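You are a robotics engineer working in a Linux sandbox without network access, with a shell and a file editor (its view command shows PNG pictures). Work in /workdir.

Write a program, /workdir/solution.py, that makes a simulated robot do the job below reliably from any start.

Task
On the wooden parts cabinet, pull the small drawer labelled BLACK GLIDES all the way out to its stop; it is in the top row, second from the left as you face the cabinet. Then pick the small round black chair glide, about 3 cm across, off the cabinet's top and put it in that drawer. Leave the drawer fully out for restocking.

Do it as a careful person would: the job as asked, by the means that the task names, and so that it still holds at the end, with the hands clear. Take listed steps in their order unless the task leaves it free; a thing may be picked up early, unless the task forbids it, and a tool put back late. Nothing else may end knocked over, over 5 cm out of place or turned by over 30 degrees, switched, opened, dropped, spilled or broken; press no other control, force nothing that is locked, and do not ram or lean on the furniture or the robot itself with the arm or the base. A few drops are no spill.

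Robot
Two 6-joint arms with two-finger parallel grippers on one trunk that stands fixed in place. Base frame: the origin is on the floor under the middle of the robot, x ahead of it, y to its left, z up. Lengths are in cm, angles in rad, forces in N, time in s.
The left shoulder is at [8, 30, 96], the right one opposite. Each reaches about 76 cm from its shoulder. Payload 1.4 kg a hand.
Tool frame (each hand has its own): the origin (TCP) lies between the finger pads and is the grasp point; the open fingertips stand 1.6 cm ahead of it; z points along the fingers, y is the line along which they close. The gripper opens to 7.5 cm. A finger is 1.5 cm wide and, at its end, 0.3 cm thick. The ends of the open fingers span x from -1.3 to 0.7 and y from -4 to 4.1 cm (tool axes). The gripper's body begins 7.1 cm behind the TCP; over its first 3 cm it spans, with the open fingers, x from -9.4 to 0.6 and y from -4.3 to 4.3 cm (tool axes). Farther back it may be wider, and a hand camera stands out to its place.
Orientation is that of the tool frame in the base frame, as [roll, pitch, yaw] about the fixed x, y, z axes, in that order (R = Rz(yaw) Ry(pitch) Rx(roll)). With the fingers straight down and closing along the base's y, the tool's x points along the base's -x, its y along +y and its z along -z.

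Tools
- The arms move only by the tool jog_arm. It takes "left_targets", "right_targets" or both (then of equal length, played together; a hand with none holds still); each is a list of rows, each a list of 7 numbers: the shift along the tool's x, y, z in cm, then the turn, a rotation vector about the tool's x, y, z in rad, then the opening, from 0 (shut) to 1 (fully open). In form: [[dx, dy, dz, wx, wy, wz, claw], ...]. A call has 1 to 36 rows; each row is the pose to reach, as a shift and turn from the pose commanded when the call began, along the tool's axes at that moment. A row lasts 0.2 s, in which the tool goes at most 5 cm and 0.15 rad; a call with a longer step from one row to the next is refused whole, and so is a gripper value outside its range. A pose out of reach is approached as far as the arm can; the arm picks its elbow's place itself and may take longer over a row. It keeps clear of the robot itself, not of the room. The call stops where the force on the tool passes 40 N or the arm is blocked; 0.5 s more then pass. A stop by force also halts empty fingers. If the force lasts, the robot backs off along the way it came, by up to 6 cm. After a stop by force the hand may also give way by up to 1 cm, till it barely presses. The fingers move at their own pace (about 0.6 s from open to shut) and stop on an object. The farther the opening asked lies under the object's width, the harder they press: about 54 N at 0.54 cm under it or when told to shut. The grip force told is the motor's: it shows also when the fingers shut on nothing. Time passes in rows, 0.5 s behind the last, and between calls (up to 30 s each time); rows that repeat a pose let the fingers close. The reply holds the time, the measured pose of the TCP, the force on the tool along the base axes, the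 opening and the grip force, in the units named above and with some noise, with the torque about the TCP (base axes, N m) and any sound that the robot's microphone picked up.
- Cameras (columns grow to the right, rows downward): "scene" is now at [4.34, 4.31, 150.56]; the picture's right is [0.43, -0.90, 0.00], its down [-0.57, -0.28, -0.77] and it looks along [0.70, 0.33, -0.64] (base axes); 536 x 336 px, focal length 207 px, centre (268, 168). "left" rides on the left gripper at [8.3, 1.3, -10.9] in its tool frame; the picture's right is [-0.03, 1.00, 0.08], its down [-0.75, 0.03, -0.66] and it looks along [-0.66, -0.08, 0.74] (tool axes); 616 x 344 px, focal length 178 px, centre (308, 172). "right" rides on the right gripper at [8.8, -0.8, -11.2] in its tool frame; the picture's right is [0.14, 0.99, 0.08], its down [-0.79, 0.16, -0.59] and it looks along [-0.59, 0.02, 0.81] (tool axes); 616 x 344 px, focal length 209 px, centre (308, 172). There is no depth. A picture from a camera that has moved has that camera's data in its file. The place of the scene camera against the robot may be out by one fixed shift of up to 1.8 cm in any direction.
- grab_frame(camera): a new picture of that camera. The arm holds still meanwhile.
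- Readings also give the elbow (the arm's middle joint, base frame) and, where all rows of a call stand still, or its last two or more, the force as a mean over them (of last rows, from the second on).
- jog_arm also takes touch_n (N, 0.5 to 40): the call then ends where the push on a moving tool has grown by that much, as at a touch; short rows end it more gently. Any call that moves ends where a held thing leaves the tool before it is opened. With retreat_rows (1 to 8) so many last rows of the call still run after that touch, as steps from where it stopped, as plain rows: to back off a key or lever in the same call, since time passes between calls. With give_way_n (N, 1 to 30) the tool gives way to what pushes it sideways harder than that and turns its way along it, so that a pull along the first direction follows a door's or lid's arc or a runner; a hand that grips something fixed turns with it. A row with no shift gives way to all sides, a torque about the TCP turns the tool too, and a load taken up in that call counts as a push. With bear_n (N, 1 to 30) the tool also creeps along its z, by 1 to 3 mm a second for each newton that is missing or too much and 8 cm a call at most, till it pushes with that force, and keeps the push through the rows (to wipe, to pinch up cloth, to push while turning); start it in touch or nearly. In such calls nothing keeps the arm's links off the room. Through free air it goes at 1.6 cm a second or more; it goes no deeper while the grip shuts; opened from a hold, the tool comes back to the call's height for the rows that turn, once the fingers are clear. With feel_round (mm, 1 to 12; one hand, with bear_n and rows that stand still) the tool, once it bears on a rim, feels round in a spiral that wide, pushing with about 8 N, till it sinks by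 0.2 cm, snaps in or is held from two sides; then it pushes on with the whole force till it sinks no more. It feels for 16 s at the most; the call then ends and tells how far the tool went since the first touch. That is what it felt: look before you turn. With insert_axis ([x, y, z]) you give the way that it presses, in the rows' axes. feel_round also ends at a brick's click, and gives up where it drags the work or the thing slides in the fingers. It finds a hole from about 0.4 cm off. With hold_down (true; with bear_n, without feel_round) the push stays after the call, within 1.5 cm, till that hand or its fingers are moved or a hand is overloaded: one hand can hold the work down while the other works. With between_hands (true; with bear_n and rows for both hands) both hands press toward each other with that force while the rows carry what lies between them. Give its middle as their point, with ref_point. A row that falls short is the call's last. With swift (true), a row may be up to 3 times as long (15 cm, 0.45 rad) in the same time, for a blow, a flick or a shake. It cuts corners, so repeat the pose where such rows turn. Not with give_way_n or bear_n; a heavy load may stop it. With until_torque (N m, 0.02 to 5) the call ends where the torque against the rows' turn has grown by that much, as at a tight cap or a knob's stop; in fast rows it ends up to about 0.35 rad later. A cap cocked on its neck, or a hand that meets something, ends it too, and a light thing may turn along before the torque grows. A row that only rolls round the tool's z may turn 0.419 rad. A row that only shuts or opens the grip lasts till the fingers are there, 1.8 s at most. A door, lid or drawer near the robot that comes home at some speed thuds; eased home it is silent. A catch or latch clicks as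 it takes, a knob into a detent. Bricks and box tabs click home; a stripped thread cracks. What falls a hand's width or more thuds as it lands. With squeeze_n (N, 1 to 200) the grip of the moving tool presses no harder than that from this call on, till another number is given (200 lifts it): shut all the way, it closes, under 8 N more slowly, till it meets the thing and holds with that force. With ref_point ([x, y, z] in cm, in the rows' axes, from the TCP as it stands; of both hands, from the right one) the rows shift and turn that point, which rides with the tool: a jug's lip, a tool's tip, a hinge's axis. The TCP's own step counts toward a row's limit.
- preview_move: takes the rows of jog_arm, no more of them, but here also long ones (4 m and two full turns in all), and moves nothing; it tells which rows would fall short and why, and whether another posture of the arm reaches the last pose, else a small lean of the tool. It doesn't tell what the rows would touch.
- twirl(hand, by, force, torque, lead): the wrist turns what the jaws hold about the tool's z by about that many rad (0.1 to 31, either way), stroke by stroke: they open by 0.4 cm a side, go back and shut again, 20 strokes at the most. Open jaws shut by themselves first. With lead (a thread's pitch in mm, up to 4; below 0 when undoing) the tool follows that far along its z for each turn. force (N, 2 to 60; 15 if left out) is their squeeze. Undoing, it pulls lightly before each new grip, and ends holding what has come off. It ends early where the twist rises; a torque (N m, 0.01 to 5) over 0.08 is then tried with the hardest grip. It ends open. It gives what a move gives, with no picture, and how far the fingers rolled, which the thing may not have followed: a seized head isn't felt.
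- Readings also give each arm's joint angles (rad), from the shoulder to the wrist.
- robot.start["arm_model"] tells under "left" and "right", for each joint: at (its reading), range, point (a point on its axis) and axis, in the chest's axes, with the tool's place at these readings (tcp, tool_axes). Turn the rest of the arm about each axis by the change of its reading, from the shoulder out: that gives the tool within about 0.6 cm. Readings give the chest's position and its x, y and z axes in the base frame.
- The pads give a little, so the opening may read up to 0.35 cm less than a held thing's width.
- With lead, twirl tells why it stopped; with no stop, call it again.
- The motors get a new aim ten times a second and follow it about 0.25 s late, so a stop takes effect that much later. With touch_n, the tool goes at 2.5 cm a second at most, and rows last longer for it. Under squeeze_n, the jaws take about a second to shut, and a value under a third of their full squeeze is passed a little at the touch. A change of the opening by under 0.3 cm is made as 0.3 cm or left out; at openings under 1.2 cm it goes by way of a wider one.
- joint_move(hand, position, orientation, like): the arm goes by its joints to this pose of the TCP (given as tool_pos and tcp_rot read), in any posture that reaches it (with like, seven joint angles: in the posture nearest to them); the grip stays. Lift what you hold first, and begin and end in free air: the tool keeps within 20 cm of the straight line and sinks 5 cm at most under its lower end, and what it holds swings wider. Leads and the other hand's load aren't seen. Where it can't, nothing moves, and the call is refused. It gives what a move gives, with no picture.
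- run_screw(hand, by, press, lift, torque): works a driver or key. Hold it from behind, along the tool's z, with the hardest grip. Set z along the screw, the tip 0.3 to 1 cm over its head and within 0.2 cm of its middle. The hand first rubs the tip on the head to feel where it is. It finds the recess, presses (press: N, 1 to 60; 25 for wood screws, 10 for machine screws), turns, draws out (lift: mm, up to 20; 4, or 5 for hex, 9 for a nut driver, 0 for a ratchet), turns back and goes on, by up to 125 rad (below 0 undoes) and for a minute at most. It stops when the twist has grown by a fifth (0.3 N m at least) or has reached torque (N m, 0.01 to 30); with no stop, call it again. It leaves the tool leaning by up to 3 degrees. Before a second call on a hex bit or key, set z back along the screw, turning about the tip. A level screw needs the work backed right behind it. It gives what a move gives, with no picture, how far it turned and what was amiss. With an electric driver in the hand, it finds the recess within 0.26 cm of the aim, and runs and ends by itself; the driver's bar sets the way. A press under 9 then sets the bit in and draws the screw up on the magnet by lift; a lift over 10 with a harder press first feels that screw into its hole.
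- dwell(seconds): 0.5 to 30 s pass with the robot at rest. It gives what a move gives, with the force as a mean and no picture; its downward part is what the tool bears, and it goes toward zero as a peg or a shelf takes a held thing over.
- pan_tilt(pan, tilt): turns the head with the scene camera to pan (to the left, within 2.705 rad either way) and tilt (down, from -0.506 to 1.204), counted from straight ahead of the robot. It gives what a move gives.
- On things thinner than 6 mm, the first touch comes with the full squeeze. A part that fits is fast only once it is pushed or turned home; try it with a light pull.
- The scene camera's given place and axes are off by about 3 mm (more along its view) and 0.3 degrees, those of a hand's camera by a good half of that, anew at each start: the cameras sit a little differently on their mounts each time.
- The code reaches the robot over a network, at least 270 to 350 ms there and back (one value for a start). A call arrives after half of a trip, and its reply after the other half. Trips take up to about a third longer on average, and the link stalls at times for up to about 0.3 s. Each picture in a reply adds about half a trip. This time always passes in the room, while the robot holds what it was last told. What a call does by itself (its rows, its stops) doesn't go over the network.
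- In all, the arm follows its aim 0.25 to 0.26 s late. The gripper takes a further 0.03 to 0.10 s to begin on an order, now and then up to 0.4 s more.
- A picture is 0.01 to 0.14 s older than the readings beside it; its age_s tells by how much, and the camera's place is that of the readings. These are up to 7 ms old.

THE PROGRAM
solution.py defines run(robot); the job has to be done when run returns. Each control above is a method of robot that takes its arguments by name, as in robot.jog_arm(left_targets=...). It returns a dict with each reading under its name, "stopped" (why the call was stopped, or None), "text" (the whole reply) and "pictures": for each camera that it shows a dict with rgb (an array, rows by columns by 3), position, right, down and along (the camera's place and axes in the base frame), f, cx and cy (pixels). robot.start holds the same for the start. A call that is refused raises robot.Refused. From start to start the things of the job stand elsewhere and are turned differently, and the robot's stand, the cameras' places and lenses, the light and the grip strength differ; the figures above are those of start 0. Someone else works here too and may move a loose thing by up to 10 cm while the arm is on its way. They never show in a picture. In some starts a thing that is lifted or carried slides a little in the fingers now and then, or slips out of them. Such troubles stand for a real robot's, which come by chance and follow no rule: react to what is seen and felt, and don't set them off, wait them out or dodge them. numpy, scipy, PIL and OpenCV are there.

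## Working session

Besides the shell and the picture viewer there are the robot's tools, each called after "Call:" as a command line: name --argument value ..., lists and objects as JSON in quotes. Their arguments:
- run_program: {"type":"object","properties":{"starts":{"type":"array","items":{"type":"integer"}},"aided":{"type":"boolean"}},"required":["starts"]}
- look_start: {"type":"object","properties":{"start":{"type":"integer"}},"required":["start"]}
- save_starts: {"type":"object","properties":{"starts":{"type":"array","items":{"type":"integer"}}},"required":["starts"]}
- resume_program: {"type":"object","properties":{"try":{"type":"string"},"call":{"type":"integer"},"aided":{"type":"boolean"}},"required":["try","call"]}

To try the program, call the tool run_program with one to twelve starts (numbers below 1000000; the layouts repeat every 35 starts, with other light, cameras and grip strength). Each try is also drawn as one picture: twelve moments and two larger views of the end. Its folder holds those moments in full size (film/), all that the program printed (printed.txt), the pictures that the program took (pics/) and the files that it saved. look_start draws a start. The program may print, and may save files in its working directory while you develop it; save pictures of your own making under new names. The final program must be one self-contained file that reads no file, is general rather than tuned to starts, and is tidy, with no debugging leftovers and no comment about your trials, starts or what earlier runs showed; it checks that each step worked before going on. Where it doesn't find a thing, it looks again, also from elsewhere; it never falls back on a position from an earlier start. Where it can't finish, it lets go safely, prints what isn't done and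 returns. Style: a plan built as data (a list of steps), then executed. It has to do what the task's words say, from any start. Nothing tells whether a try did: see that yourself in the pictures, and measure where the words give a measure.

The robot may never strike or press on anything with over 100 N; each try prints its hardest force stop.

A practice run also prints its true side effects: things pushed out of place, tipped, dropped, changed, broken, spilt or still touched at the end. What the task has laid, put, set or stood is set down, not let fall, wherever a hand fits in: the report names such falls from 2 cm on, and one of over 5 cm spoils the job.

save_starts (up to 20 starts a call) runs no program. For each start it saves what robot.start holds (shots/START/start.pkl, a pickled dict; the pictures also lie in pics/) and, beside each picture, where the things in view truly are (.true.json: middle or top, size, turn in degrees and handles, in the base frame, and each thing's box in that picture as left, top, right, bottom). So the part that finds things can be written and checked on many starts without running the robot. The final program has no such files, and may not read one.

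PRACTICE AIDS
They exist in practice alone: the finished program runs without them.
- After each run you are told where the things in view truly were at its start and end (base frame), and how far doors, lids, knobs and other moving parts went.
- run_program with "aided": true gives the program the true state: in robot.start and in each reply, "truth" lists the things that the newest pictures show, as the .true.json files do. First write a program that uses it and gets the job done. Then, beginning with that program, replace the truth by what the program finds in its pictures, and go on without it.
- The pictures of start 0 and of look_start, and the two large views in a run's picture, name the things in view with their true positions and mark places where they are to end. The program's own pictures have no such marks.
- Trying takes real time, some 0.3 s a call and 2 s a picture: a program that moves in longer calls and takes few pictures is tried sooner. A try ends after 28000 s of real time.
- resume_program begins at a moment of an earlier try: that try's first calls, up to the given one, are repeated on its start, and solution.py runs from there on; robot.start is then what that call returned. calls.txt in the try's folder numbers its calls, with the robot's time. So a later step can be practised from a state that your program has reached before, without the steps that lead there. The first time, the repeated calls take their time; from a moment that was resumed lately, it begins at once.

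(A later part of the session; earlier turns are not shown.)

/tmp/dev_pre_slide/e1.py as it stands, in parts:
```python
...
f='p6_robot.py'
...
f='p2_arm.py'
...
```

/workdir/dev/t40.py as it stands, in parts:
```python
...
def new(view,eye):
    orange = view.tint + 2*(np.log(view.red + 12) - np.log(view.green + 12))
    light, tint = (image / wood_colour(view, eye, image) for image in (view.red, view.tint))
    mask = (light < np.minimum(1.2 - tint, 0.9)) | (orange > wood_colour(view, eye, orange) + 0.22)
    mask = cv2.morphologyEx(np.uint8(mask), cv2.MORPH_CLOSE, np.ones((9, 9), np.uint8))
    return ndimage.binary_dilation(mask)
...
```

Call:
run_program --starts '[2148,2149,2150,2151,2152,2153,2154,2155,2156,2157,2158]'

```text
start 2148: the program ran to its end; ended at 304 s after 94 calls; force stops 0; side effects: none; picture: runs/043_start2148/film.png
truly, at the start (base frame, cm): black glides drawer middle [63.9, 9.0, 86.4], slid to 0.0 (shut 0.0, open 16.4); felt glide middle [58.2, 25.7, 95.3], turned -12.0 degrees; white glides drawer middle [51.3, 15.5, 86.4], slid to 2.63 (shut 0.0, open 16.4); size ten beech plug middle [52.5, 21.1, 76.8], turned -33.0 degrees; beech plugs ten drawer middle [51.3, 15.6, 77.9], slid to 2.51 (shut 0.0, open 16.4); size ten beech plug middle [56.5, 18.0, 76.8], turned -33.0 degrees; beech keys sixty drawer middle [52.9, 17.6, 69.4], slid to 0.0 (shut 0.0, open 16.4); beech shims six drawer middle [52.9, 17.6, 60.9], slid to 0.0 (shut 0.0, open 16.4); six millimetre beech shim middle [53.4, 18.4, 59.2], turned -41.0 degrees; size twelve beech plug middle [63.3, 12.3, 76.8], turned -33.0 degrees; beech plugs twelve drawer middle [62.2, 6.8, 77.9], slid to 2.78 (shut 0.0, open 16.4); speaker battery middle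 [65.6, 11.2, 99.6], turned 17.0 degrees; beech keys seventy drawer middle [63.9, 9.0, 69.4], slid to 0.0 (shut 0.0, open 16.4); size twelve beech plug middle [67.3, 9.2, 76.8], turned -33.0 degrees; oak plugs sixteen drawer middle [52.9, 17.6, 52.4], slid to 0.0 (shut 0.0, open 16.4)
truly, at the end (base frame, cm): black glides drawer middle [53.8, -3.9, 86.4], slid to 16.4 (shut 0.0, open 16.4); felt glide middle [52.2, -10.1, 85.2], turned -51.0 degrees; cab a top [54.4, -3.1, 84.4], turned -38.0 degrees; white glides drawer middle [51.3, 15.5, 86.4], slid to 2.63 (shut 0.0, open 16.4); beech plugs ten drawer middle [51.3, 15.6, 77.9], slid to 2.51 (shut 0.0, open 16.4)
truly, parts that move: black glides drawer slides from 0 (shut) to 164 (open) mm: 0 at the start, 0 to 164 on the way, 164 at the end; white glides drawer slides from 0 (shut) to 164 (open) mm: 26.3 at the start, 26.3 to 26.3 on the way, 26.3 at the end; beech plugs ten drawer slides from 0 (shut) to 164 (open) mm: 25.1 at the start, 25.1 to 25.1 on the way, 25.1 at the end; beech keys sixty drawer slides from 0 (shut) to 164 (open) mm: 0 at the start, 0 to 0 on the way, 0 at the end; beech shims six drawer slides from 0 (shut) to 164 (open) mm: 0 at the start, 0 to 0 on the way, 0 at the end; beech plugs twelve drawer slides from 0 (shut) to 164 (open) mm: 27.8 at the start, 27.8 to 27.8 on the way, 27.8 at the end; beech keys seventy drawer slides from 0 (shut) to 164 (open) mm: 0 at the start, 0 to 0 on the way, 0 at the end; oak plugs sixteen drawer slides from 0 (shut) to 164 (open) mm: 0 at the start, 0 to 0 on the way, 0 at the end
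pick the glide up: the glide no longer lies where it was seen
Done: the glide lies in the drawer, and the drawer is fully out.

start 2149: the program ran to its end; ended at 221 s after 74 calls; force stops 0; side effects: none; picture: runs/043_start2149/film.png
truly, at the start (base frame, cm): black glides drawer middle [57.1, 10.5, 88.0], slid to 0.0 (shut 0.0, open 16.4); felt glide middle [53.3, 26.9, 96.9], turned 111.0 degrees; white glides drawer middle [46.2, 19.3, 88.0], slid to 0.0 (shut 0.0, open 16.4); beech plugs fourteen drawer middle [66.2, -0.5, 79.5], slid to 2.94 (shut 0.0, open 16.4); beech plugs ten drawer middle [46.2, 19.3, 79.5], slid to 0.0 (shut 0.0, open 16.4); brown glides drawer middle [68.0, 1.8, 88.0], slid to 0.0 (shut 0.0, open 16.4); beech knobs twenty drawer middle [66.1, -0.7, 71.0], slid to 3.17 (shut 0.0, open 16.4)
truly, at the end (base frame, cm): black glides drawer middle [46.9, -2.2, 88.0], slid to 16.4 (shut 0.0, open 16.4); felt glide middle [44.7, -5.1, 86.8], turned 23.0 degrees; cab a top [47.5, -1.4, 86.0], turned -39.0 degrees; white glides drawer middle [46.2, 19.3, 88.0], slid to 0.0 (shut 0.0, open 16.4); beech plugs ten drawer middle [46.2, 19.3, 79.5], slid to 0.0 (shut 0.0, open 16.4)
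truly, parts that move: black glides drawer slides from 0 (shut) to 164 (open) mm: 0 at the start, 0 to 164 on the way, 164 at the end; white glides drawer slides from 0 (shut) to 164 (open) mm: 0 at the start, 0 to 0 on the way, 0 at the end; beech plugs fourteen drawer slides from 0 (shut) to 164 (open) mm: 29.4 at the start, 29.4 to 29.4 on the way, 29.4 at the end; beech plugs ten drawer slides from 0 (shut) to 164 (open) mm: 0 at the start, 0 to 0 on the way, 0 at the end; brown glides drawer slides from 0 (shut) to 164 (open) mm: 0 at the start, 0 to 0 on the way, 0 at the end; beech knobs twenty drawer slides from 0 (shut) to 164 (open) mm: 31.7 at the start, 31.7 to 31.7 on the way, 31.7 at the end; beech plugs twelve drawer slides from 0 (shut) to 164 (open) mm: 0 at the start, 0 to 0 on the way, 0 at the end; grey glides drawer slides from 0 (shut) to 164 (open) mm: 0 at the start, 0 to 0 on the way, 0 at the end
Done: the glide lies in the drawer, and the drawer is fully out.

start 2150: the program ran to its end; ended at 523 s after 174 calls; force stops 0; side effects: none; picture: runs/043_start2150/film.png
truly, at the start (base frame, cm): black glides drawer middle [64.9, -0.1, 88.0], slid to 0.0 (shut 0.0, open 16.4); felt glide middle [70.6, 11.5, 96.9], turned -171.0 degrees; twenty-five millimetre beech knob middle [54.7, -27.3, 70.4], turned -98.0 degrees; speaker battery middle [60.9, 10.7, 101.2], turned -104.0 degrees; white glides drawer middle [66.1, 13.9, 88.0], slid to 0.0 (shut 0.0, open 16.4); grey glides drawer middle [62.5, -28.0, 88.0], slid to 0.0 (shut 0.0, open 16.4); beech plugs ten drawer middle [66.1, 13.9, 79.5], slid to 0.0 (shut 0.0, open 16.4); beige glides drawer middle [61.4, -41.9, 88.0], slid to 0.0 (shut 0.0, open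 16.4); beech plugs sixteen drawer middle [62.5, -28.0, 79.5], slid to 0.0 (shut 0.0, open 16.4); beech knobs twenty-five drawer middle [59.6, -27.7, 71.0], slid to 3.0 (shut 0.0, open 16.4); beech keys sixty drawer middle [63.5, 14.1, 71.0], slid to 2.56 (shut 0.0, open 16.4); beech keys forty drawer middle [61.4, -41.9, 79.5], slid to 0.0 (shut 0.0, open 16.4); speaker battery middle [60.0, -17.2, 101.2], turned -95.0 degrees; brown glides drawer middle [61.1, -13.8, 88.0], slid to 2.65 (shut 0.0, open 16.4); beech knobs thirty drawer middle [58.6, -41.7, 71.0], slid to 2.78 (shut 0.0, open 16.4); twenty-five millimetre beech knob middle [60.5, -27.8, 70.4], turned -100.0 degrees
truly, at the end (base frame, cm): black glides drawer middle [48.6, 1.3, 88.0], slid to 16.4 (shut 0.0, open 16.4); felt glide middle [44.8, 1.1, 86.8], turned 121.0 degrees; cab a top [49.6, 1.2, 86.0], turned -95.0 degrees; speaker battery middle [60.0, -17.2, 101.2], turned -95.0 degrees
truly, parts that move: black glides drawer slides from 0 (shut) to 164 (open) mm: 0 at the start, 0 to 164 on the way, 164 at the end; white glides drawer slides from 0 (shut) to 164 (open) mm: 0 at the start, 0 to 0 on the way, 0 at the end; grey glides drawer slides from 0 (shut) to 164 (open) mm: 0 at the start, 0 to 0 on the way, 0 at the end; beech plugs ten drawer slides from 0 (shut) to 164 (open) mm: 0 at the start, 0 to 0 on the way, 0 at the end; beige glides drawer slides from 0 (shut) to 164 (open) mm: 0 at the start, 0 to 0 on the way, 0 at the end; beech plugs sixteen drawer slides from 0 (shut) to 164 (open) mm: 0 at the start, 0 to 0 on the way, 0 at the end; beech knobs twenty-five drawer slides from 0 (shut) to 164 (open) mm: 30 at the start, 30 to 30 on the way, 30 at the end; beech keys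 sixty drawer slides from 0 (shut) to 164 (open) mm: 25.6 at the start, 25.6 to 25.6 on the way, 25.6 at the end
set the glide down in it: the left camera doesn't show the cabinet where it should be
Done: the glide lies in the drawer, and the drawer is fully out.

start 2151: the program ran to its end; ended at 332 s after 113 calls; force stops 0; side effects: none; picture: runs/043_start2151/film.png
truly, at the start (base frame, cm): black glides drawer middle [63.4, -2.6, 86.6], slid to 0.0 (shut 0.0, open 16.4); felt glide middle [59.7, 15.5, 95.6], turned -55.0 degrees; white glides drawer middle [61.3, 11.6, 86.6], slid to 3.09 (shut 0.0, open 16.4); grey glides drawer middle [61.3, -30.5, 86.6], slid to 0.0 (shut 0.0, open 16.4); speaker battery middle [58.6, -19.5, 99.8], turned -94.0 degrees; brown glides drawer middle [59.3, -16.3, 86.6], slid to 3.01 (shut 0.0, open 16.4); beech plugs sixteen drawer middle [61.3, -30.5, 78.1], slid to 0.0 (shut 0.0, open 16.4); beech plugs ten drawer middle [64.4, 11.4, 78.1], slid to 0.0 (shut 0.0, open 16.4); beige glides drawer middle [60.3, -44.5, 86.6], slid to 0.0 (shut 0.0, open 16.4); beech keys forty drawer middle [60.3, -44.5, 78.1], slid to 0.0 (shut 0.0, open 16.4); speaker battery middle [60.9, 4.8, 99.8], turned -105.0 degrees; battery charger middle [58.9, -50.0, 98.0], turned -94.0 degrees; beech knobs thirty drawer middle [57.8, -44.3, 69.6], slid to 2.5 (shut 0.0, open 16.4); beech knobs twenty-five drawer middle [61.3, -30.5, 69.6], slid to 0.0 (shut 0.0, open 16.4); beech plugs fourteen drawer middle [62.3, -16.5, 78.1], slid to 0.0 (shut 0.0, open 16.4); beech keys sixty drawer middle [64.4, 11.4, 69.6], slid to 0.0 (shut 0.0, open 16.4)
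truly, at the end (base frame, cm): black glides drawer middle [47.0, -1.4, 86.6], slid to 16.39 (shut 0.0, open 16.4); felt glide middle [43.5, -0.9, 85.5], turned -160.0 degrees; cab a top [48.0, -1.5, 84.7], turned -94.0 degrees; speaker battery middle [58.6, -19.5, 99.8], turned -94.0 degrees
truly, parts that move: black glides drawer slides from 0 (shut) to 164 (open) mm: 0 at the start, 0 to 164 on the way, 163.9 at the end; white glides drawer slides from 0 (shut) to 164 (open) mm: 30.9 at the start, 30.9 to 30.9 on the way, 30.9 at the end; grey glides drawer slides from 0 (shut) to 164 (open) mm: 0 at the start, 0 to 0 on the way, 0 at the end; brown glides drawer slides from 0 (shut) to 164 (open) mm: 30.1 at the start, 30.1 to 30.1 on the way, 30.1 at the end; beech plugs sixteen drawer slides from 0 (shut) to 164 (open) mm: 0 at the start, 0 to 0 on the way, 0 at the end; beech plugs ten drawer slides from 0 (shut) to 164 (open) mm: 0 at the start, 0 to 0 on the way, 0 at the end; beige glides drawer slides from 0 (shut) to 164 (open) mm: 0 at the start, 0 to 0 on the way, 0 at the end; beech keys forty drawer slides from 0 (shut) to 164 (open) mm: 0 at the start, 0 to 0 on the way, 0 at the end
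pick the glide up: the glide no longer lies where it was seen
Done: the glide lies in the drawer, and the drawer is fully out.

start 2152: the program ran to its end; ended at 231 s after 85 calls; force stops 0; side effects: none; picture: runs/043_start2152/film.png
truly, at the start (base frame, cm): black glides drawer middle [57.6, 1.2, 87.0], slid to 0.0 (shut 0.0, open 16.4); felt glide middle [56.3, 17.5, 95.9], turned 89.0 degrees; speaker battery middle [55.7, -30.3, 100.1], turned -87.0 degrees; grey glides drawer middle [59.0, -26.7, 87.0], slid to 0.0 (shut 0.0, open 16.4); speaker battery middle [55.0, -17.3, 100.1], turned -84.0 degrees; beech keys forty drawer middle [56.8, -40.9, 78.5], slid to 2.92 (shut 0.0, open 16.4); beech plugs sixteen drawer middle [59.0, -26.7, 78.5], slid to -0.0 (shut 0.0, open 16.4); white glides drawer middle [56.8, 15.2, 87.0], slid to 0.0 (shut 0.0, open 16.4); beige glides drawer middle [59.7, -40.7, 87.0], slid to 0.0 (shut 0.0, open 16.4); beech plugs ten drawer middle [56.8, 15.2, 78.5], slid to 0.0 (shut 0.0, open 16.4); brown glides drawer middle [58.3, -12.7, 87.0], slid to 0.0 (shut 0.0, open 16.4); beech knobs twenty-five drawer middle [59.0, -26.7, 70.0], slid to 0.0 (shut 0.0, open 16.4); beech plugs fourteen drawer middle [58.3, -12.7, 78.5], slid to 0.0 (shut 0.0, open 16.4); battery charger middle [59.5, -46.7, 98.1], turned -87.0 degrees; beech keys sixty drawer middle [56.8, 15.2, 70.0], slid to 0.0 (shut 0.0, open 16.4); beech knobs thirty drawer middle [59.7, -40.7, 70.0], slid to 0.0 (shut 0.0, open 16.4)
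truly, at the end (base frame, cm): black glides drawer middle [41.2, 0.4, 87.0], slid to 16.39 (shut 0.0, open 16.4); felt glide middle [37.8, 0.6, 85.8], turned 43.0 degrees; cab a top [42.2, 0.4, 85.0], turned -87.0 degrees; speaker battery middle [55.7, -30.3, 100.1], turned -87.0 degrees; speaker battery middle [55.0, -17.3, 100.1], turned -84.0 degrees; grey glides drawer middle [59.0, -26.7, 87.0], slid to 0.0 (shut 0.0, open 16.4); speaker battery middle [54.4, -4.3, 100.1], turned -81.0 degrees; forty millimetre beech tenon key middle [53.0, -38.5, 76.9], turned 0.0 degrees
truly, parts that move: black glides drawer slides from 0 (shut) to 164 (open) mm: 0 at the start, 0 to 164 on the way, 163.9 at the end; grey glides drawer slides from 0 (shut) to 164 (open) mm: 0 at the start, 0 to 0 on the way, 0 at the end; beech keys forty drawer slides from 0 (shut) to 164 (open) mm: 29.2 at the start, 29.2 to 29.2 on the way, 29.2 at the end; beech plugs sixteen drawer slides from 0 (shut) to 164 (open) mm: -0 at the start, -0 to -0 on the way, -0 at the end; white glides drawer slides from 0 (shut) to 164 (open) mm: 0 at the start, 0 to 0 on the way, 0 at the end; beige glides drawer slides from 0 (shut) to 164 (open) mm: 0 at the start, 0 to 0 on the way, 0 at the end; beech plugs ten drawer slides from 0 (shut) to 164 (open) mm: 0 at the start, 0 to 0 on the way, 0 at the end; brown glides drawer slides from 0 (shut) to 164 (open) mm: 0 at the start, 0 to 0 on the way, 0 at the end
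Done: the glide lies in the drawer, and the drawer is fully out.

start 2153: the program ran to its end; ended at 305 s after 95 calls; force stops 0; side effects: none; picture: runs/043_start2153/film.png
truly, at the start (base frame, cm): 
truly, at the end (base frame, cm): black glides drawer middle [55.0, -3.2, 86.8], slid to 16.4 (shut 0.0, open 16.4); felt glide middle [52.4, -7.8, 85.6], turned -158.0 degrees; cab a top [55.8, -2.6, 84.8], turned -49.0 degrees
truly, parts that move: black glides drawer slides from 0 (shut) to 164 (open) mm: 32 at the start, 32 to 164 on the way, 164 at the end; white glides drawer slides from 0 (shut) to 164 (open) mm: 0 at the start, 0 to 0 on the way, 0 at the end; beech plugs ten drawer slides from 0 (shut) to 164 (open) mm: 0 at the start, 0 to 0 on the way, 0 at the end; beech plugs twelve drawer slides from 0 (shut) to 164 (open) mm: 0 at the start, 0 to 0 on the way, 0 at the end; brown glides drawer slides from 0 (shut) to 164 (open) mm: 0 at the start, 0 to 0 on the way, 0 at the end; beech plugs fourteen drawer slides from 0 (shut) to 164 (open) mm: 0 at the start, 0 to 0 on the way, 0 at the end; beech keys seventy drawer slides from 0 (shut) to 164 (open) mm: 0 at the start, 0 to 0 on the way, 0 at the end; beech keys sixty drawer slides from 0 (shut) to 164 (open) mm: 0 at the start, 0 to 0 on the way, 0 at the end
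pick the glide up: the glide no longer lies where it was seen
Done: the glide lies in the drawer, and the drawer is fully out.

start 2154: the program ran to its end; ended at 255 s after 87 calls; force stops 0; side effects: none; picture: runs/043_start2154/film.png
truly, at the start (base frame, cm): black glides drawer middle [64.6, 35.7, 88.0], slid to 2.68 (shut 0.0, open 16.4); white glides drawer middle [50.8, 39.1, 88.0], slid to 0.0 (shut 0.0, open 16.4); beech plugs ten drawer middle [50.8, 39.1, 79.5], slid to 0.0 (shut 0.0, open 16.4); beech keys sixty drawer middle [50.6, 36.3, 71.0], slid to 2.81 (shut 0.0, open 16.4); sixty millimetre beech tenon key middle [52.8, 32.3, 69.5], turned 84.0 degrees; beech shims six drawer middle [50.6, 36.6, 62.5], slid to 2.55 (shut 0.0, open 16.4); beech plugs twelve drawer middle [64.7, 38.4, 79.5], slid to 0.0 (shut 0.0, open 16.4); speaker battery middle [67.3, 34.3, 101.2], turned -22.0 degrees; beech keys seventy drawer middle [64.7, 38.4, 71.0], slid to 0.0 (shut 0.0, open 16.4); oak plugs sixteen drawer middle [50.8, 39.1, 54.0], slid to 0.0 (shut 0.0, open 16.4)
truly, at the end (base frame, cm): black glides drawer middle [63.9, 22.0, 88.0], slid to 16.4 (shut 0.0, open 16.4); felt glide middle [66.2, 16.7, 86.9], turned 166.0 degrees; cab a top [64.0, 23.1, 86.0], turned -3.0 degrees; white glides drawer middle [50.8, 39.1, 88.0], slid to 0.0 (shut 0.0, open 16.4); beech plugs ten drawer middle [50.8, 39.1, 79.5], slid to 0.0 (shut 0.0, open 16.4)
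truly, parts that move: black glides drawer slides from 0 (shut) to 164 (open) mm: 26.8 at the start, 26.8 to 164 on the way, 164 at the end; white glides drawer slides from 0 (shut) to 164 (open) mm: 0 at the start, 0 to 0 on the way, 0 at the end; beech plugs ten drawer slides from 0 (shut) to 164 (open) mm: 0 at the start, 0 to 0 on the way, 0 at the end; beech keys sixty drawer slides from 0 (shut) to 164 (open) mm: 28.1 at the start, 28.1 to 28.1 on the way, 28.1 at the end; beech shims six drawer slides from 0 (shut) to 164 (open) mm: 25.5 at the start, 25.5 to 25.5 on the way, 25.5 at the end; beech plugs twelve drawer slides from 0 (shut) to 164 (open) mm: 0 at the start, 0 to 0 on the way, 0 at the end; beech keys seventy drawer slides from 0 (shut) to 164 (open) mm: 0 at the start, 0 to 0 on the way, 0 at the end; oak plugs sixteen drawer slides from 0 (shut) to 164 (open) mm: 0 at the start, 0 to 0 on the way, 0 at the end
Done: the glide lies in the drawer, and the drawer is fully out.

start 2155: the program ran to its end; ended at 239 s after 83 calls; force stops 0; side effects: none; picture: runs/043_start2155/film.png
truly, at the start (base frame, cm): black glides drawer middle [56.9, 39.6, 88.2], slid to 2.59 (shut 0.0, open 16.4); felt glide middle [56.0, 43.3, 97.1], turned 29.0 degrees; beech plugs ten drawer middle [47.7, 50.1, 79.7], slid to 3.22 (shut 0.0, open 16.4); white glides drawer middle [50.2, 52.1, 88.2], slid to 0.0 (shut 0.0, open 16.4); beech keys sixty drawer middle [48.0, 50.3, 71.2], slid to 2.75 (shut 0.0, open 16.4); beech shims six drawer middle [50.2, 52.1, 62.7], slid to 0.0 (shut 0.0, open 16.4)
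truly, at the end (base frame, cm): black glides drawer middle [46.2, 30.9, 88.2], slid to 16.39 (shut 0.0, open 16.4); felt glide middle [44.3, 28.6, 87.0], turned -43.0 degrees; cab a top [47.0, 31.5, 86.2], turned -51.0 degrees; speaker battery middle [52.4, 34.6, 101.4], turned -45.0 degrees; white glides drawer middle [50.2, 52.1, 88.2], slid to 0.0 (shut 0.0, open 16.4); speaker battery middle [60.5, 24.5, 101.4], turned -48.0 degrees; beech plugs ten drawer middle [47.7, 50.1, 79.7], slid to 3.22 (shut 0.0, open 16.4)
truly, parts that move: black glides drawer slides from 0 (shut) to 164 (open) mm: 25.9 at the start, 25.9 to 164 on the way, 163.9 at the end; beech plugs ten drawer slides from 0 (shut) to 164 (open) mm: 32.2 at the start, 32.2 to 32.2 on the way, 32.2 at the end; white glides drawer slides from 0 (shut) to 164 (open) mm: 0 at the start, 0 to 0 on the way, 0 at the end; beech keys sixty drawer slides from 0 (shut) to 164 (open) mm: 27.5 at the start, 27.5 to 27.5 on the way, 27.5 at the end; beech shims six drawer slides from 0 (shut) to 164 (open) mm: 0 at the start, 0 to 0 on the way, 0 at the end; brown glides drawer slides from 0 (shut) to 164 (open) mm: 0 at the start, 0 to 0 on the way, 0 at the end; beech plugs twelve drawer slides from 0 (shut) to 164 (open) mm: 0 at the start, 0 to 0 on the way, 0 at the end; beech plugs fourteen drawer slides from 0 (shut) to 164 (open) mm: 28.5 at the start, 28.5 to 28.5 on the way, 28.5 at the end
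pick the glide up: the glide no longer lies where it was seen
Done: the glide lies in the drawer, and the drawer is fully out.

start 2156: the program ran to its end; ended at 379 s after 138 calls; force stops 0; side effects: none; picture: runs/043_start2156/film.png
truly, at the start (base frame, cm): black glides drawer middle [66.4, 30.3, 86.7], slid to 0.0 (shut 0.0, open 16.4); felt glide middle [62.7, 41.9, 95.6], turned 90.0 degrees; beech plugs ten drawer middle [56.0, 39.6, 78.2], slid to 0.0 (shut 0.0, open 16.4); speaker battery middle [60.4, 26.9, 99.9], turned -30.0 degrees; beech keys sixty drawer middle [56.0, 39.6, 69.7], slid to 0.0 (shut 0.0, open 16.4); beech plugs twelve drawer middle [64.7, 28.4, 78.2], slid to 2.56 (shut 0.0, open 16.4); sixty millimetre beech tenon key middle [57.9, 45.7, 68.2], turned 47.0 degrees; beech shims six drawer middle [56.0, 39.6, 61.2], slid to 0.0 (shut 0.0, open 16.4); beech keys seventy drawer middle [66.4, 30.3, 69.7], slid to 0.0 (shut 0.0, open 16.4); speaker battery middle [71.7, 20.9, 99.9], turned -39.0 degrees
truly, at the end (base frame, cm): black glides drawer middle [55.5, 18.1, 86.7], slid to 16.4 (shut 0.0, open 16.4); felt glide middle [53.5, 14.9, 85.5], turned 52.0 degrees; cab a top [56.2, 18.8, 84.7], turned -42.0 degrees; white glides drawer middle [56.0, 39.6, 86.7], slid to 0.0 (shut 0.0, open 16.4); speaker battery middle [60.4, 26.9, 99.9], turned -30.0 degrees
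truly, parts that move: black glides drawer slides from 0 (shut) to 164 (open) mm: 0 at the start, 0 to 164 on the way, 164 at the end; beech plugs ten drawer slides from 0 (shut) to 164 (open) mm: 0 at the start, 0 to 0 on the way, 0 at the end; beech keys sixty drawer slides from 0 (shut) to 164 (open) mm: 0 at the start, 0 to 0 on the way, 0 at the end; beech plugs twelve drawer slides from 0 (shut) to 164 (open) mm: 25.6 at the start, 25.6 to 25.6 on the way, 25.6 at the end; beech shims six drawer slides from 0 (shut) to 164 (open) mm: 0 at the start, 0 to 0 on the way, 0 at the end; beech keys seventy drawer slides from 0 (shut) to 164 (open) mm: 0 at the start, 0 to 0 on the way, 0 at the end; brown glides drawer slides from 0 (shut) to 164 (open) mm: 0 at the start, 0 to 0 on the way, 0 at the end; beech plugs fourteen drawer slides from 0 (shut) to 164 (open) mm: 0 at the start, 0 to 0 on the way, 0 at the end
pull the drawer out to its stop: the drawer is 15.3 cm out, of 16.4
pull the drawer out to its stop: the drawer is 15.9 cm out, of 16.4
pick the glide up: the glide no longer lies where it was seen
Done: the glide lies in the drawer, and the drawer is fully out.

start 2157: the program ran to its end; ended at 265 s after 99 calls; force stops 0; side effects: none; picture: runs/043_start2157/film.png
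truly, at the start (base frame, cm): black glides drawer middle [60.3, -2.8, 86.9], slid to 3.16 (shut 0.0, open 16.4); felt glide middle [59.2, 1.8, 95.9], turned 115.0 degrees; beige glides drawer middle [56.5, -44.7, 86.9], slid to 2.62 (shut 0.0, open 16.4); grey glides drawer middle [60.6, -31.0, 86.9], slid to 0.0 (shut 0.0, open 16.4); white glides drawer middle [64.9, 10.7, 86.9], slid to 0.0 (shut 0.0, open 16.4); beech plugs sixteen drawer middle [60.6, -31.0, 78.4], slid to 0.0 (shut 0.0, open 16.4); beech plugs ten drawer middle [64.9, 10.7, 78.4], slid to 0.0 (shut 0.0, open 16.4); beech keys forty drawer middle [59.1, -45.0, 78.4], slid to 0.0 (shut 0.0, open 16.4); brown glides drawer middle [62.0, -17.1, 86.9], slid to 0.0 (shut 0.0, open 16.4); battery charger middle [57.6, -50.5, 98.2], turned -96.0 degrees; beech knobs twenty-five drawer middle [60.6, -31.0, 69.9], slid to 0.0 (shut 0.0, open 16.4); beech plugs fourteen drawer middle [62.0, -17.1, 78.4], slid to 0.0 (shut 0.0, open 16.4); beech keys sixty drawer middle [64.9, 10.7, 69.9], slid to 0.0 (shut 0.0, open 16.4); size ten oak plug middle [54.2, -32.8, 60.3], turned -95.0 degrees; size ten oak plug middle [54.6, -28.0, 60.3], turned -95.0 degrees; beech knobs thirty drawer middle [59.1, -45.0, 69.9], slid to 0.0 (shut 0.0, open 16.4)
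truly, at the end (base frame, cm): black glides drawer middle [47.2, -1.5, 86.9], slid to 16.39 (shut 0.0, open 16.4); felt glide middle [43.7, -1.8, 85.8], turned 93.0 degrees; cab a top [48.2, -1.6, 84.9], turned -96.0 degrees; beige glides drawer middle [56.5, -44.7, 86.9], slid to 2.62 (shut 0.0, open 16.4); battery charger middle [57.6, -50.5, 98.2], turned -96.0 degrees
truly, parts that move: black glides drawer slides from 0 (shut) to 164 (open) mm: 31.6 at the start, 31.6 to 164 on the way, 163.9 at the end; beige glides drawer slides from 0 (shut) to 164 (open) mm: 26.2 at the start, 26.2 to 26.2 on the way, 26.2 at the end; grey glides drawer slides from 0 (shut) to 164 (open) mm: 0 at the start, 0 to 0 on the way, 0 at the end; white glides drawer slides from 0 (shut) to 164 (open) mm: 0 at the start, 0 to 0 on the way, 0 at the end; beech plugs sixteen drawer slides from 0 (shut) to 164 (open) mm: 0 at the start, 0 to 0 on the way, 0 at the end; beech plugs ten drawer slides from 0 (shut) to 164 (open) mm: 0 at the start, 0 to 0 on the way, 0 at the end; beech keys forty drawer slides from 0 (shut) to 164 (open) mm: 0 at the start, 0 to 0 on the way, 0 at the end; brown glides drawer slides from 0 (shut) to 164 (open) mm: 0 at the start, 0 to 0 on the way, 0 at the end
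Done: the glide lies in the drawer, and the drawer is fully out.

start 2158: the program ran to its end; ended at 215 s after 80 calls; force stops 0; side effects: none; picture: runs/043_start2158/film.png
truly, at the start (base frame, cm): black glides drawer middle [62.1, 56.1, 88.1], slid to 2.78 (shut 0.0, open 16.4); felt glide middle [42.8, 57.2, 97.1], turned 155.0 degrees; white glides drawer middle [48.2, 54.6, 88.1], slid to 3.27 (shut 0.0, open 16.4); beech plugs ten drawer middle [48.0, 57.9, 79.6], slid to 0.0 (shut 0.0, open 16.4); beech keys sixty drawer middle [48.0, 57.9, 71.1], slid to 0.0 (shut 0.0, open 16.4); speaker battery middle [51.1, 55.9, 101.3], turned -1.0 degrees; beech shims six drawer middle [48.0, 57.9, 62.6], slid to 0.0 (shut 0.0, open 16.4)
truly, at the end (base frame, cm): black glides drawer middle [63.0, 42.5, 88.1], slid to 16.4 (shut 0.0, open 16.4); felt glide middle [65.5, 37.9, 87.0], turned 159.0 degrees; cab a top [63.0, 43.5, 86.1], turned 4.0 degrees; white glides drawer middle [48.2, 54.6, 88.1], slid to 3.27 (shut 0.0, open 16.4); speaker battery middle [51.1, 55.9, 101.3], turned -1.0 degrees
truly, parts that move: black glides drawer slides from 0 (shut) to 164 (open) mm: 27.8 at the start, 27.8 to 164 on the way, 164 at the end; white glides drawer slides from 0 (shut) to 164 (open) mm: 32.7 at the start, 32.7 to 32.7 on the way, 32.7 at the end; beech plugs ten drawer slides from 0 (shut) to 164 (open) mm: 0 at the start, 0 to 0 on the way, 0 at the end; beech keys sixty drawer slides from 0 (shut) to 164 (open) mm: 0 at the start, 0 to 0 on the way, 0 at the end; beech shims six drawer slides from 0 (shut) to 164 (open) mm: 0 at the start, 0 to 0 on the way, 0 at the end; beech plugs twelve drawer slides from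 0 (shut) to 164 (open) mm: 26.8 at the start, 26.8 to 26.8 on the way, 26.8 at the end; beech keys seventy drawer slides from 0 (shut) to 164 (open) mm: 29.1 at the start, 29.1 to 29.1 on the way, 29.1 at the end; beech plugs fourteen drawer slides from 0 (shut) to 164 (open) mm: 0 at the start, 0 to 0 on the way, 0 at the end
Done: the glide lies in the drawer, and the drawer is fully out.
```

```bash
cat > /tmp/chk2.py <<'E'
import numpy as np
rows={2136:([56.1,23.6,88.3],[53.5,21.1,87.1],-51),2137:([63.0,-3.8,88.3],[62.1,-5.4,87.0],-49),2138:([49.0,-3.1,87.3],[45.8,-2.8,86.2],-89),
2139:([61.0,21.8,87.1],[58.0,20.4,85.9],-44),2140:([58.1,3.0,86.6],[59.4,-3.2,85.4],-5),2141:([45.6,1.3,88.0],[42.5,1.8,86.9],-94),
2142:([52.4,0.6,87.3],[49.0,-0.4,86.1],-85),2143:([51.0,2.7,86.6],[47.3,2.4,85.5],-83),2144:([59.1,18.2,88.3],[60.5,12.9,87.2],-1),
2145:([53.4,-2.9,86.7],[50.8,-6.5,85.5],-49),2146:([53.5,-0.9,88.2],[50.7,-5.1,87.0],-44),2147:([57.1,-4.8,87.3],[55.7,-2.8,86.1],-131),
2148:([53.8,-3.9,86.4],[52.2,-10.1,85.2],-38),2149:([46.9,-2.2,88.0],[44.7,-5.1,86.8],-39),2150:([48.6,1.3,88.0],[44.8,1.1,86.8],-95),
2151:([47.0,-1.4,86.6],[43.5,-0.9,85.5],-94),2152:([41.2,0.4,87.0],[37.8,0.6,85.8],-87),2153:([55.0,-3.2,86.8],[52.4,-7.8,85.6],-49),
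2154:([63.9,22.0,88.0],[66.2,16.7,86.9],-3),2155:([46.2,30.9,88.2],[44.3,28.6,87.0],-51),2156:([55.5,18.1,86.7],[53.5,14.9,85.5],-42),
2157:([47.2,-1.5,86.9],[43.7,-1.8,85.8],-96),2158:([63.0,42.5,88.1],[65.5,37.9,87.0],4)}
for s,(d,g,a) in rows.items():
    a=np.radians(a); v=np.array(g)-d
    print(s,'across %.1f  along %.1f  up %.1f'%(v[0]*np.cos(a)+v[1]*np.sin(a),-v[0]*np.sin(a)+v[1]*np.cos(a),v[2]))
E
python3 /tmp/chk2.py
cd /workdir/runs
for p in "no longer lies" "cm out" "doesn't show the cabinet" "Not done" "^Done"; do echo "$p: $(grep -l "$p" 04[123]_start*/printed.txt | wc -l)"; done
cat 04[123]_start*/printed.txt | sed 's/[0-9.]\+/N/g' | sort | uniq -c
ls 043_start2158/film
python3 - <<'E'
import glob
from PIL import Image, ImageDraw
ds=sorted(glob.glob('/workdir/runs/04[23]_start*'))[-12:]
W,H=480,300
M=Image.new('RGB',(W*3,H*4))
for i,d in enumerate(ds):
    fs=sorted(f for f in glob.glob(d+'/film/*') if f.endswith(('.png','.jpg')))
    im=Image.open(d+'/film.png').crop((960,400,1280,600)).resize((W,H),Image.LANCZOS)
    ImageDraw.Draw(im).text((400,4),d[-4:],fill='yellow')
    M.paste(im,(W*(i%3),H*(i//3)))
M.save('/tmp/ends_043.png')
E
cmp /workdir/solution.py /workdir/dev/bak/final_c.py && echo same; grep -n "open(\|pickle\|truth\|\.save\|imwrite" /workdir/solution.py
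```

```text
2136 across 0.3  along -3.6  up -1.2
2137 across 0.6  along -1.7  up -1.3
2138 across -0.4  along -3.2  up -1.1
2139 across -1.2  along -3.1  up -1.2
2140 across 1.8  along -6.1  up -1.2
2141 across -0.3  along -3.1  up -1.1
2142 across 0.7  along -3.5  up -1.2
2143 across -0.2  along -3.7  up -1.1
2144 across 1.5  along -5.3  up -1.1
2145 across 1.0  along -4.3  up -1.2
2146 across 0.9  along -5.0  up -1.2
2147 across -0.6  along -2.4  up -1.2
2148 across 2.6  along -5.9  up -1.2
2149 across 0.1  along -3.6  up -1.2
2150 across 0.5  along -3.8  up -1.2
2151 across -0.3  along -3.5  up -1.1
2152 across -0.4  along -3.4  up -1.2
2153 across 1.8  along -5.0  up -1.2
2154 across 2.6  along -5.2  up -1.1
2155 across 0.6  along -2.9  up -1.2
2156 across 0.7  along -3.7  up -1.2
2157 across 0.7  along -3.4  up -1.1
2158 across 2.2  along -4.8  up -1.1
no longer lies: 12
cm out: 2
doesn't show the cabinet: 3
Not done: 0
^Done: 35
     35 Done: the glide lies in the drawer, and the drawer is fully outN
     13 pick the glide up: the glide no longer lies where it was seen
      3 pull the drawer out to its stop: the drawer is N cm out, of N
      3 set the glide down in it: the left camera doesn't show the cabinet where it should be
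00_0s.png
01_10s.png
02_40s.png
03_51s.png
04_68s.png
05_80s.png
06_103s.png
07_116s.png
08_148s.png
09_167s.png
10_201s.png
11_215s.png
same
```

View /tmp/ends_043.png

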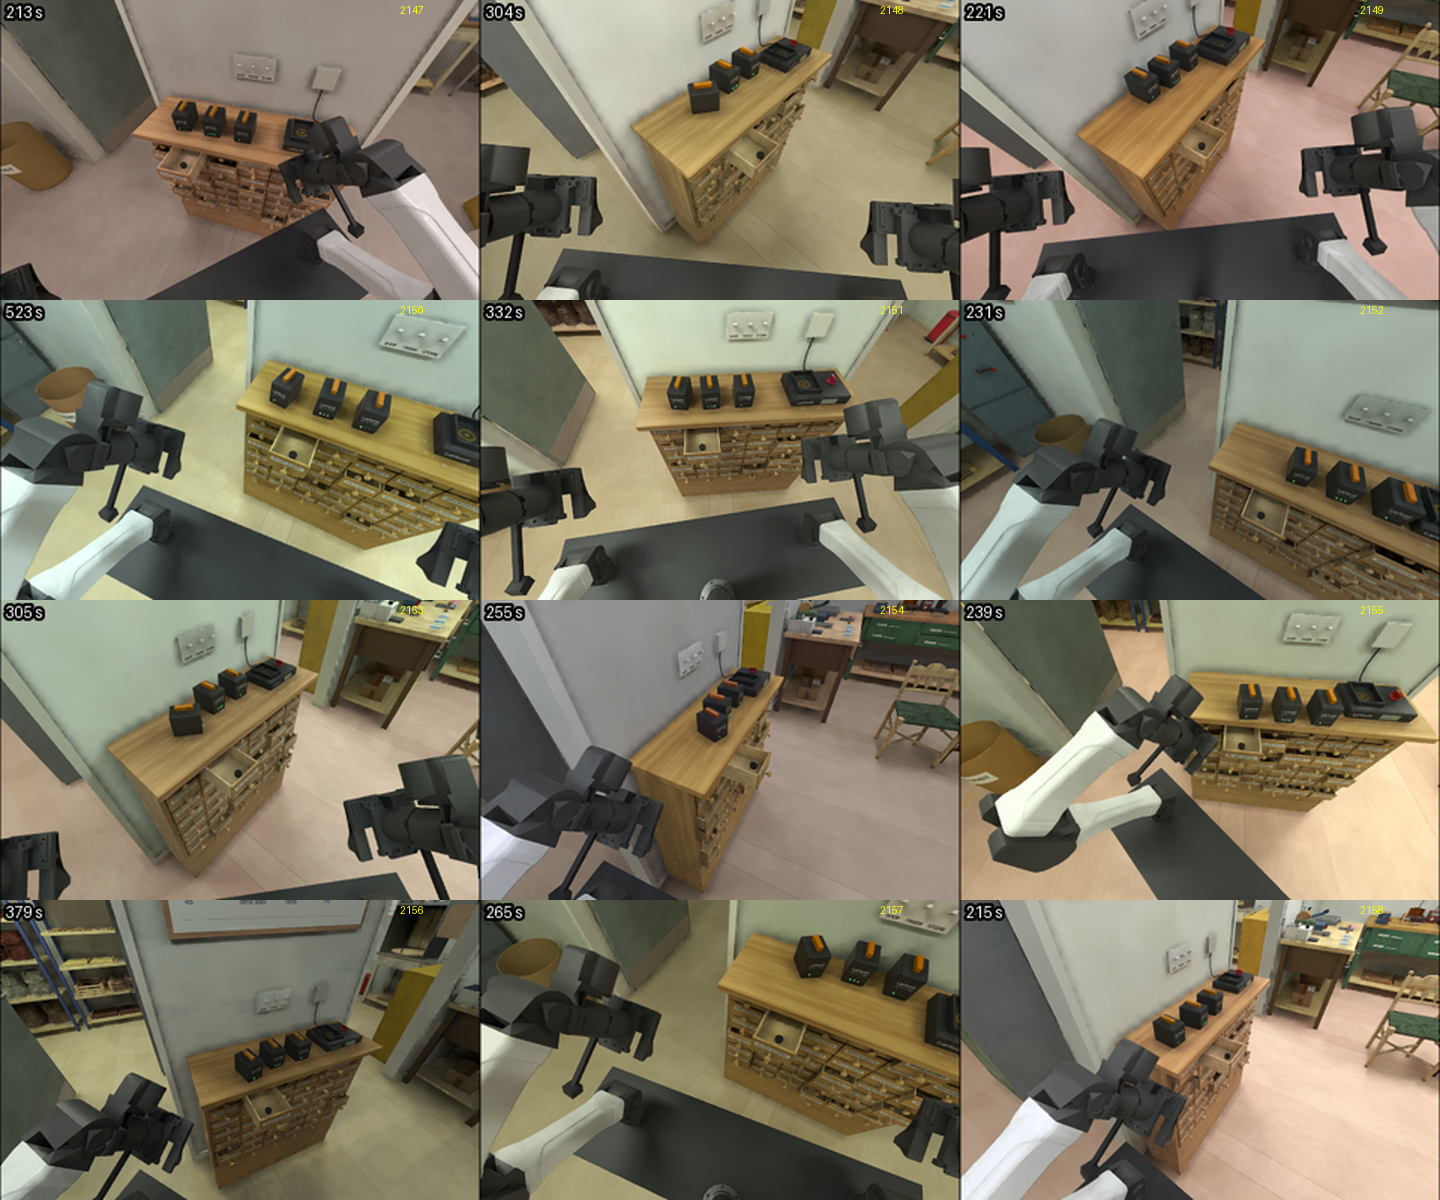

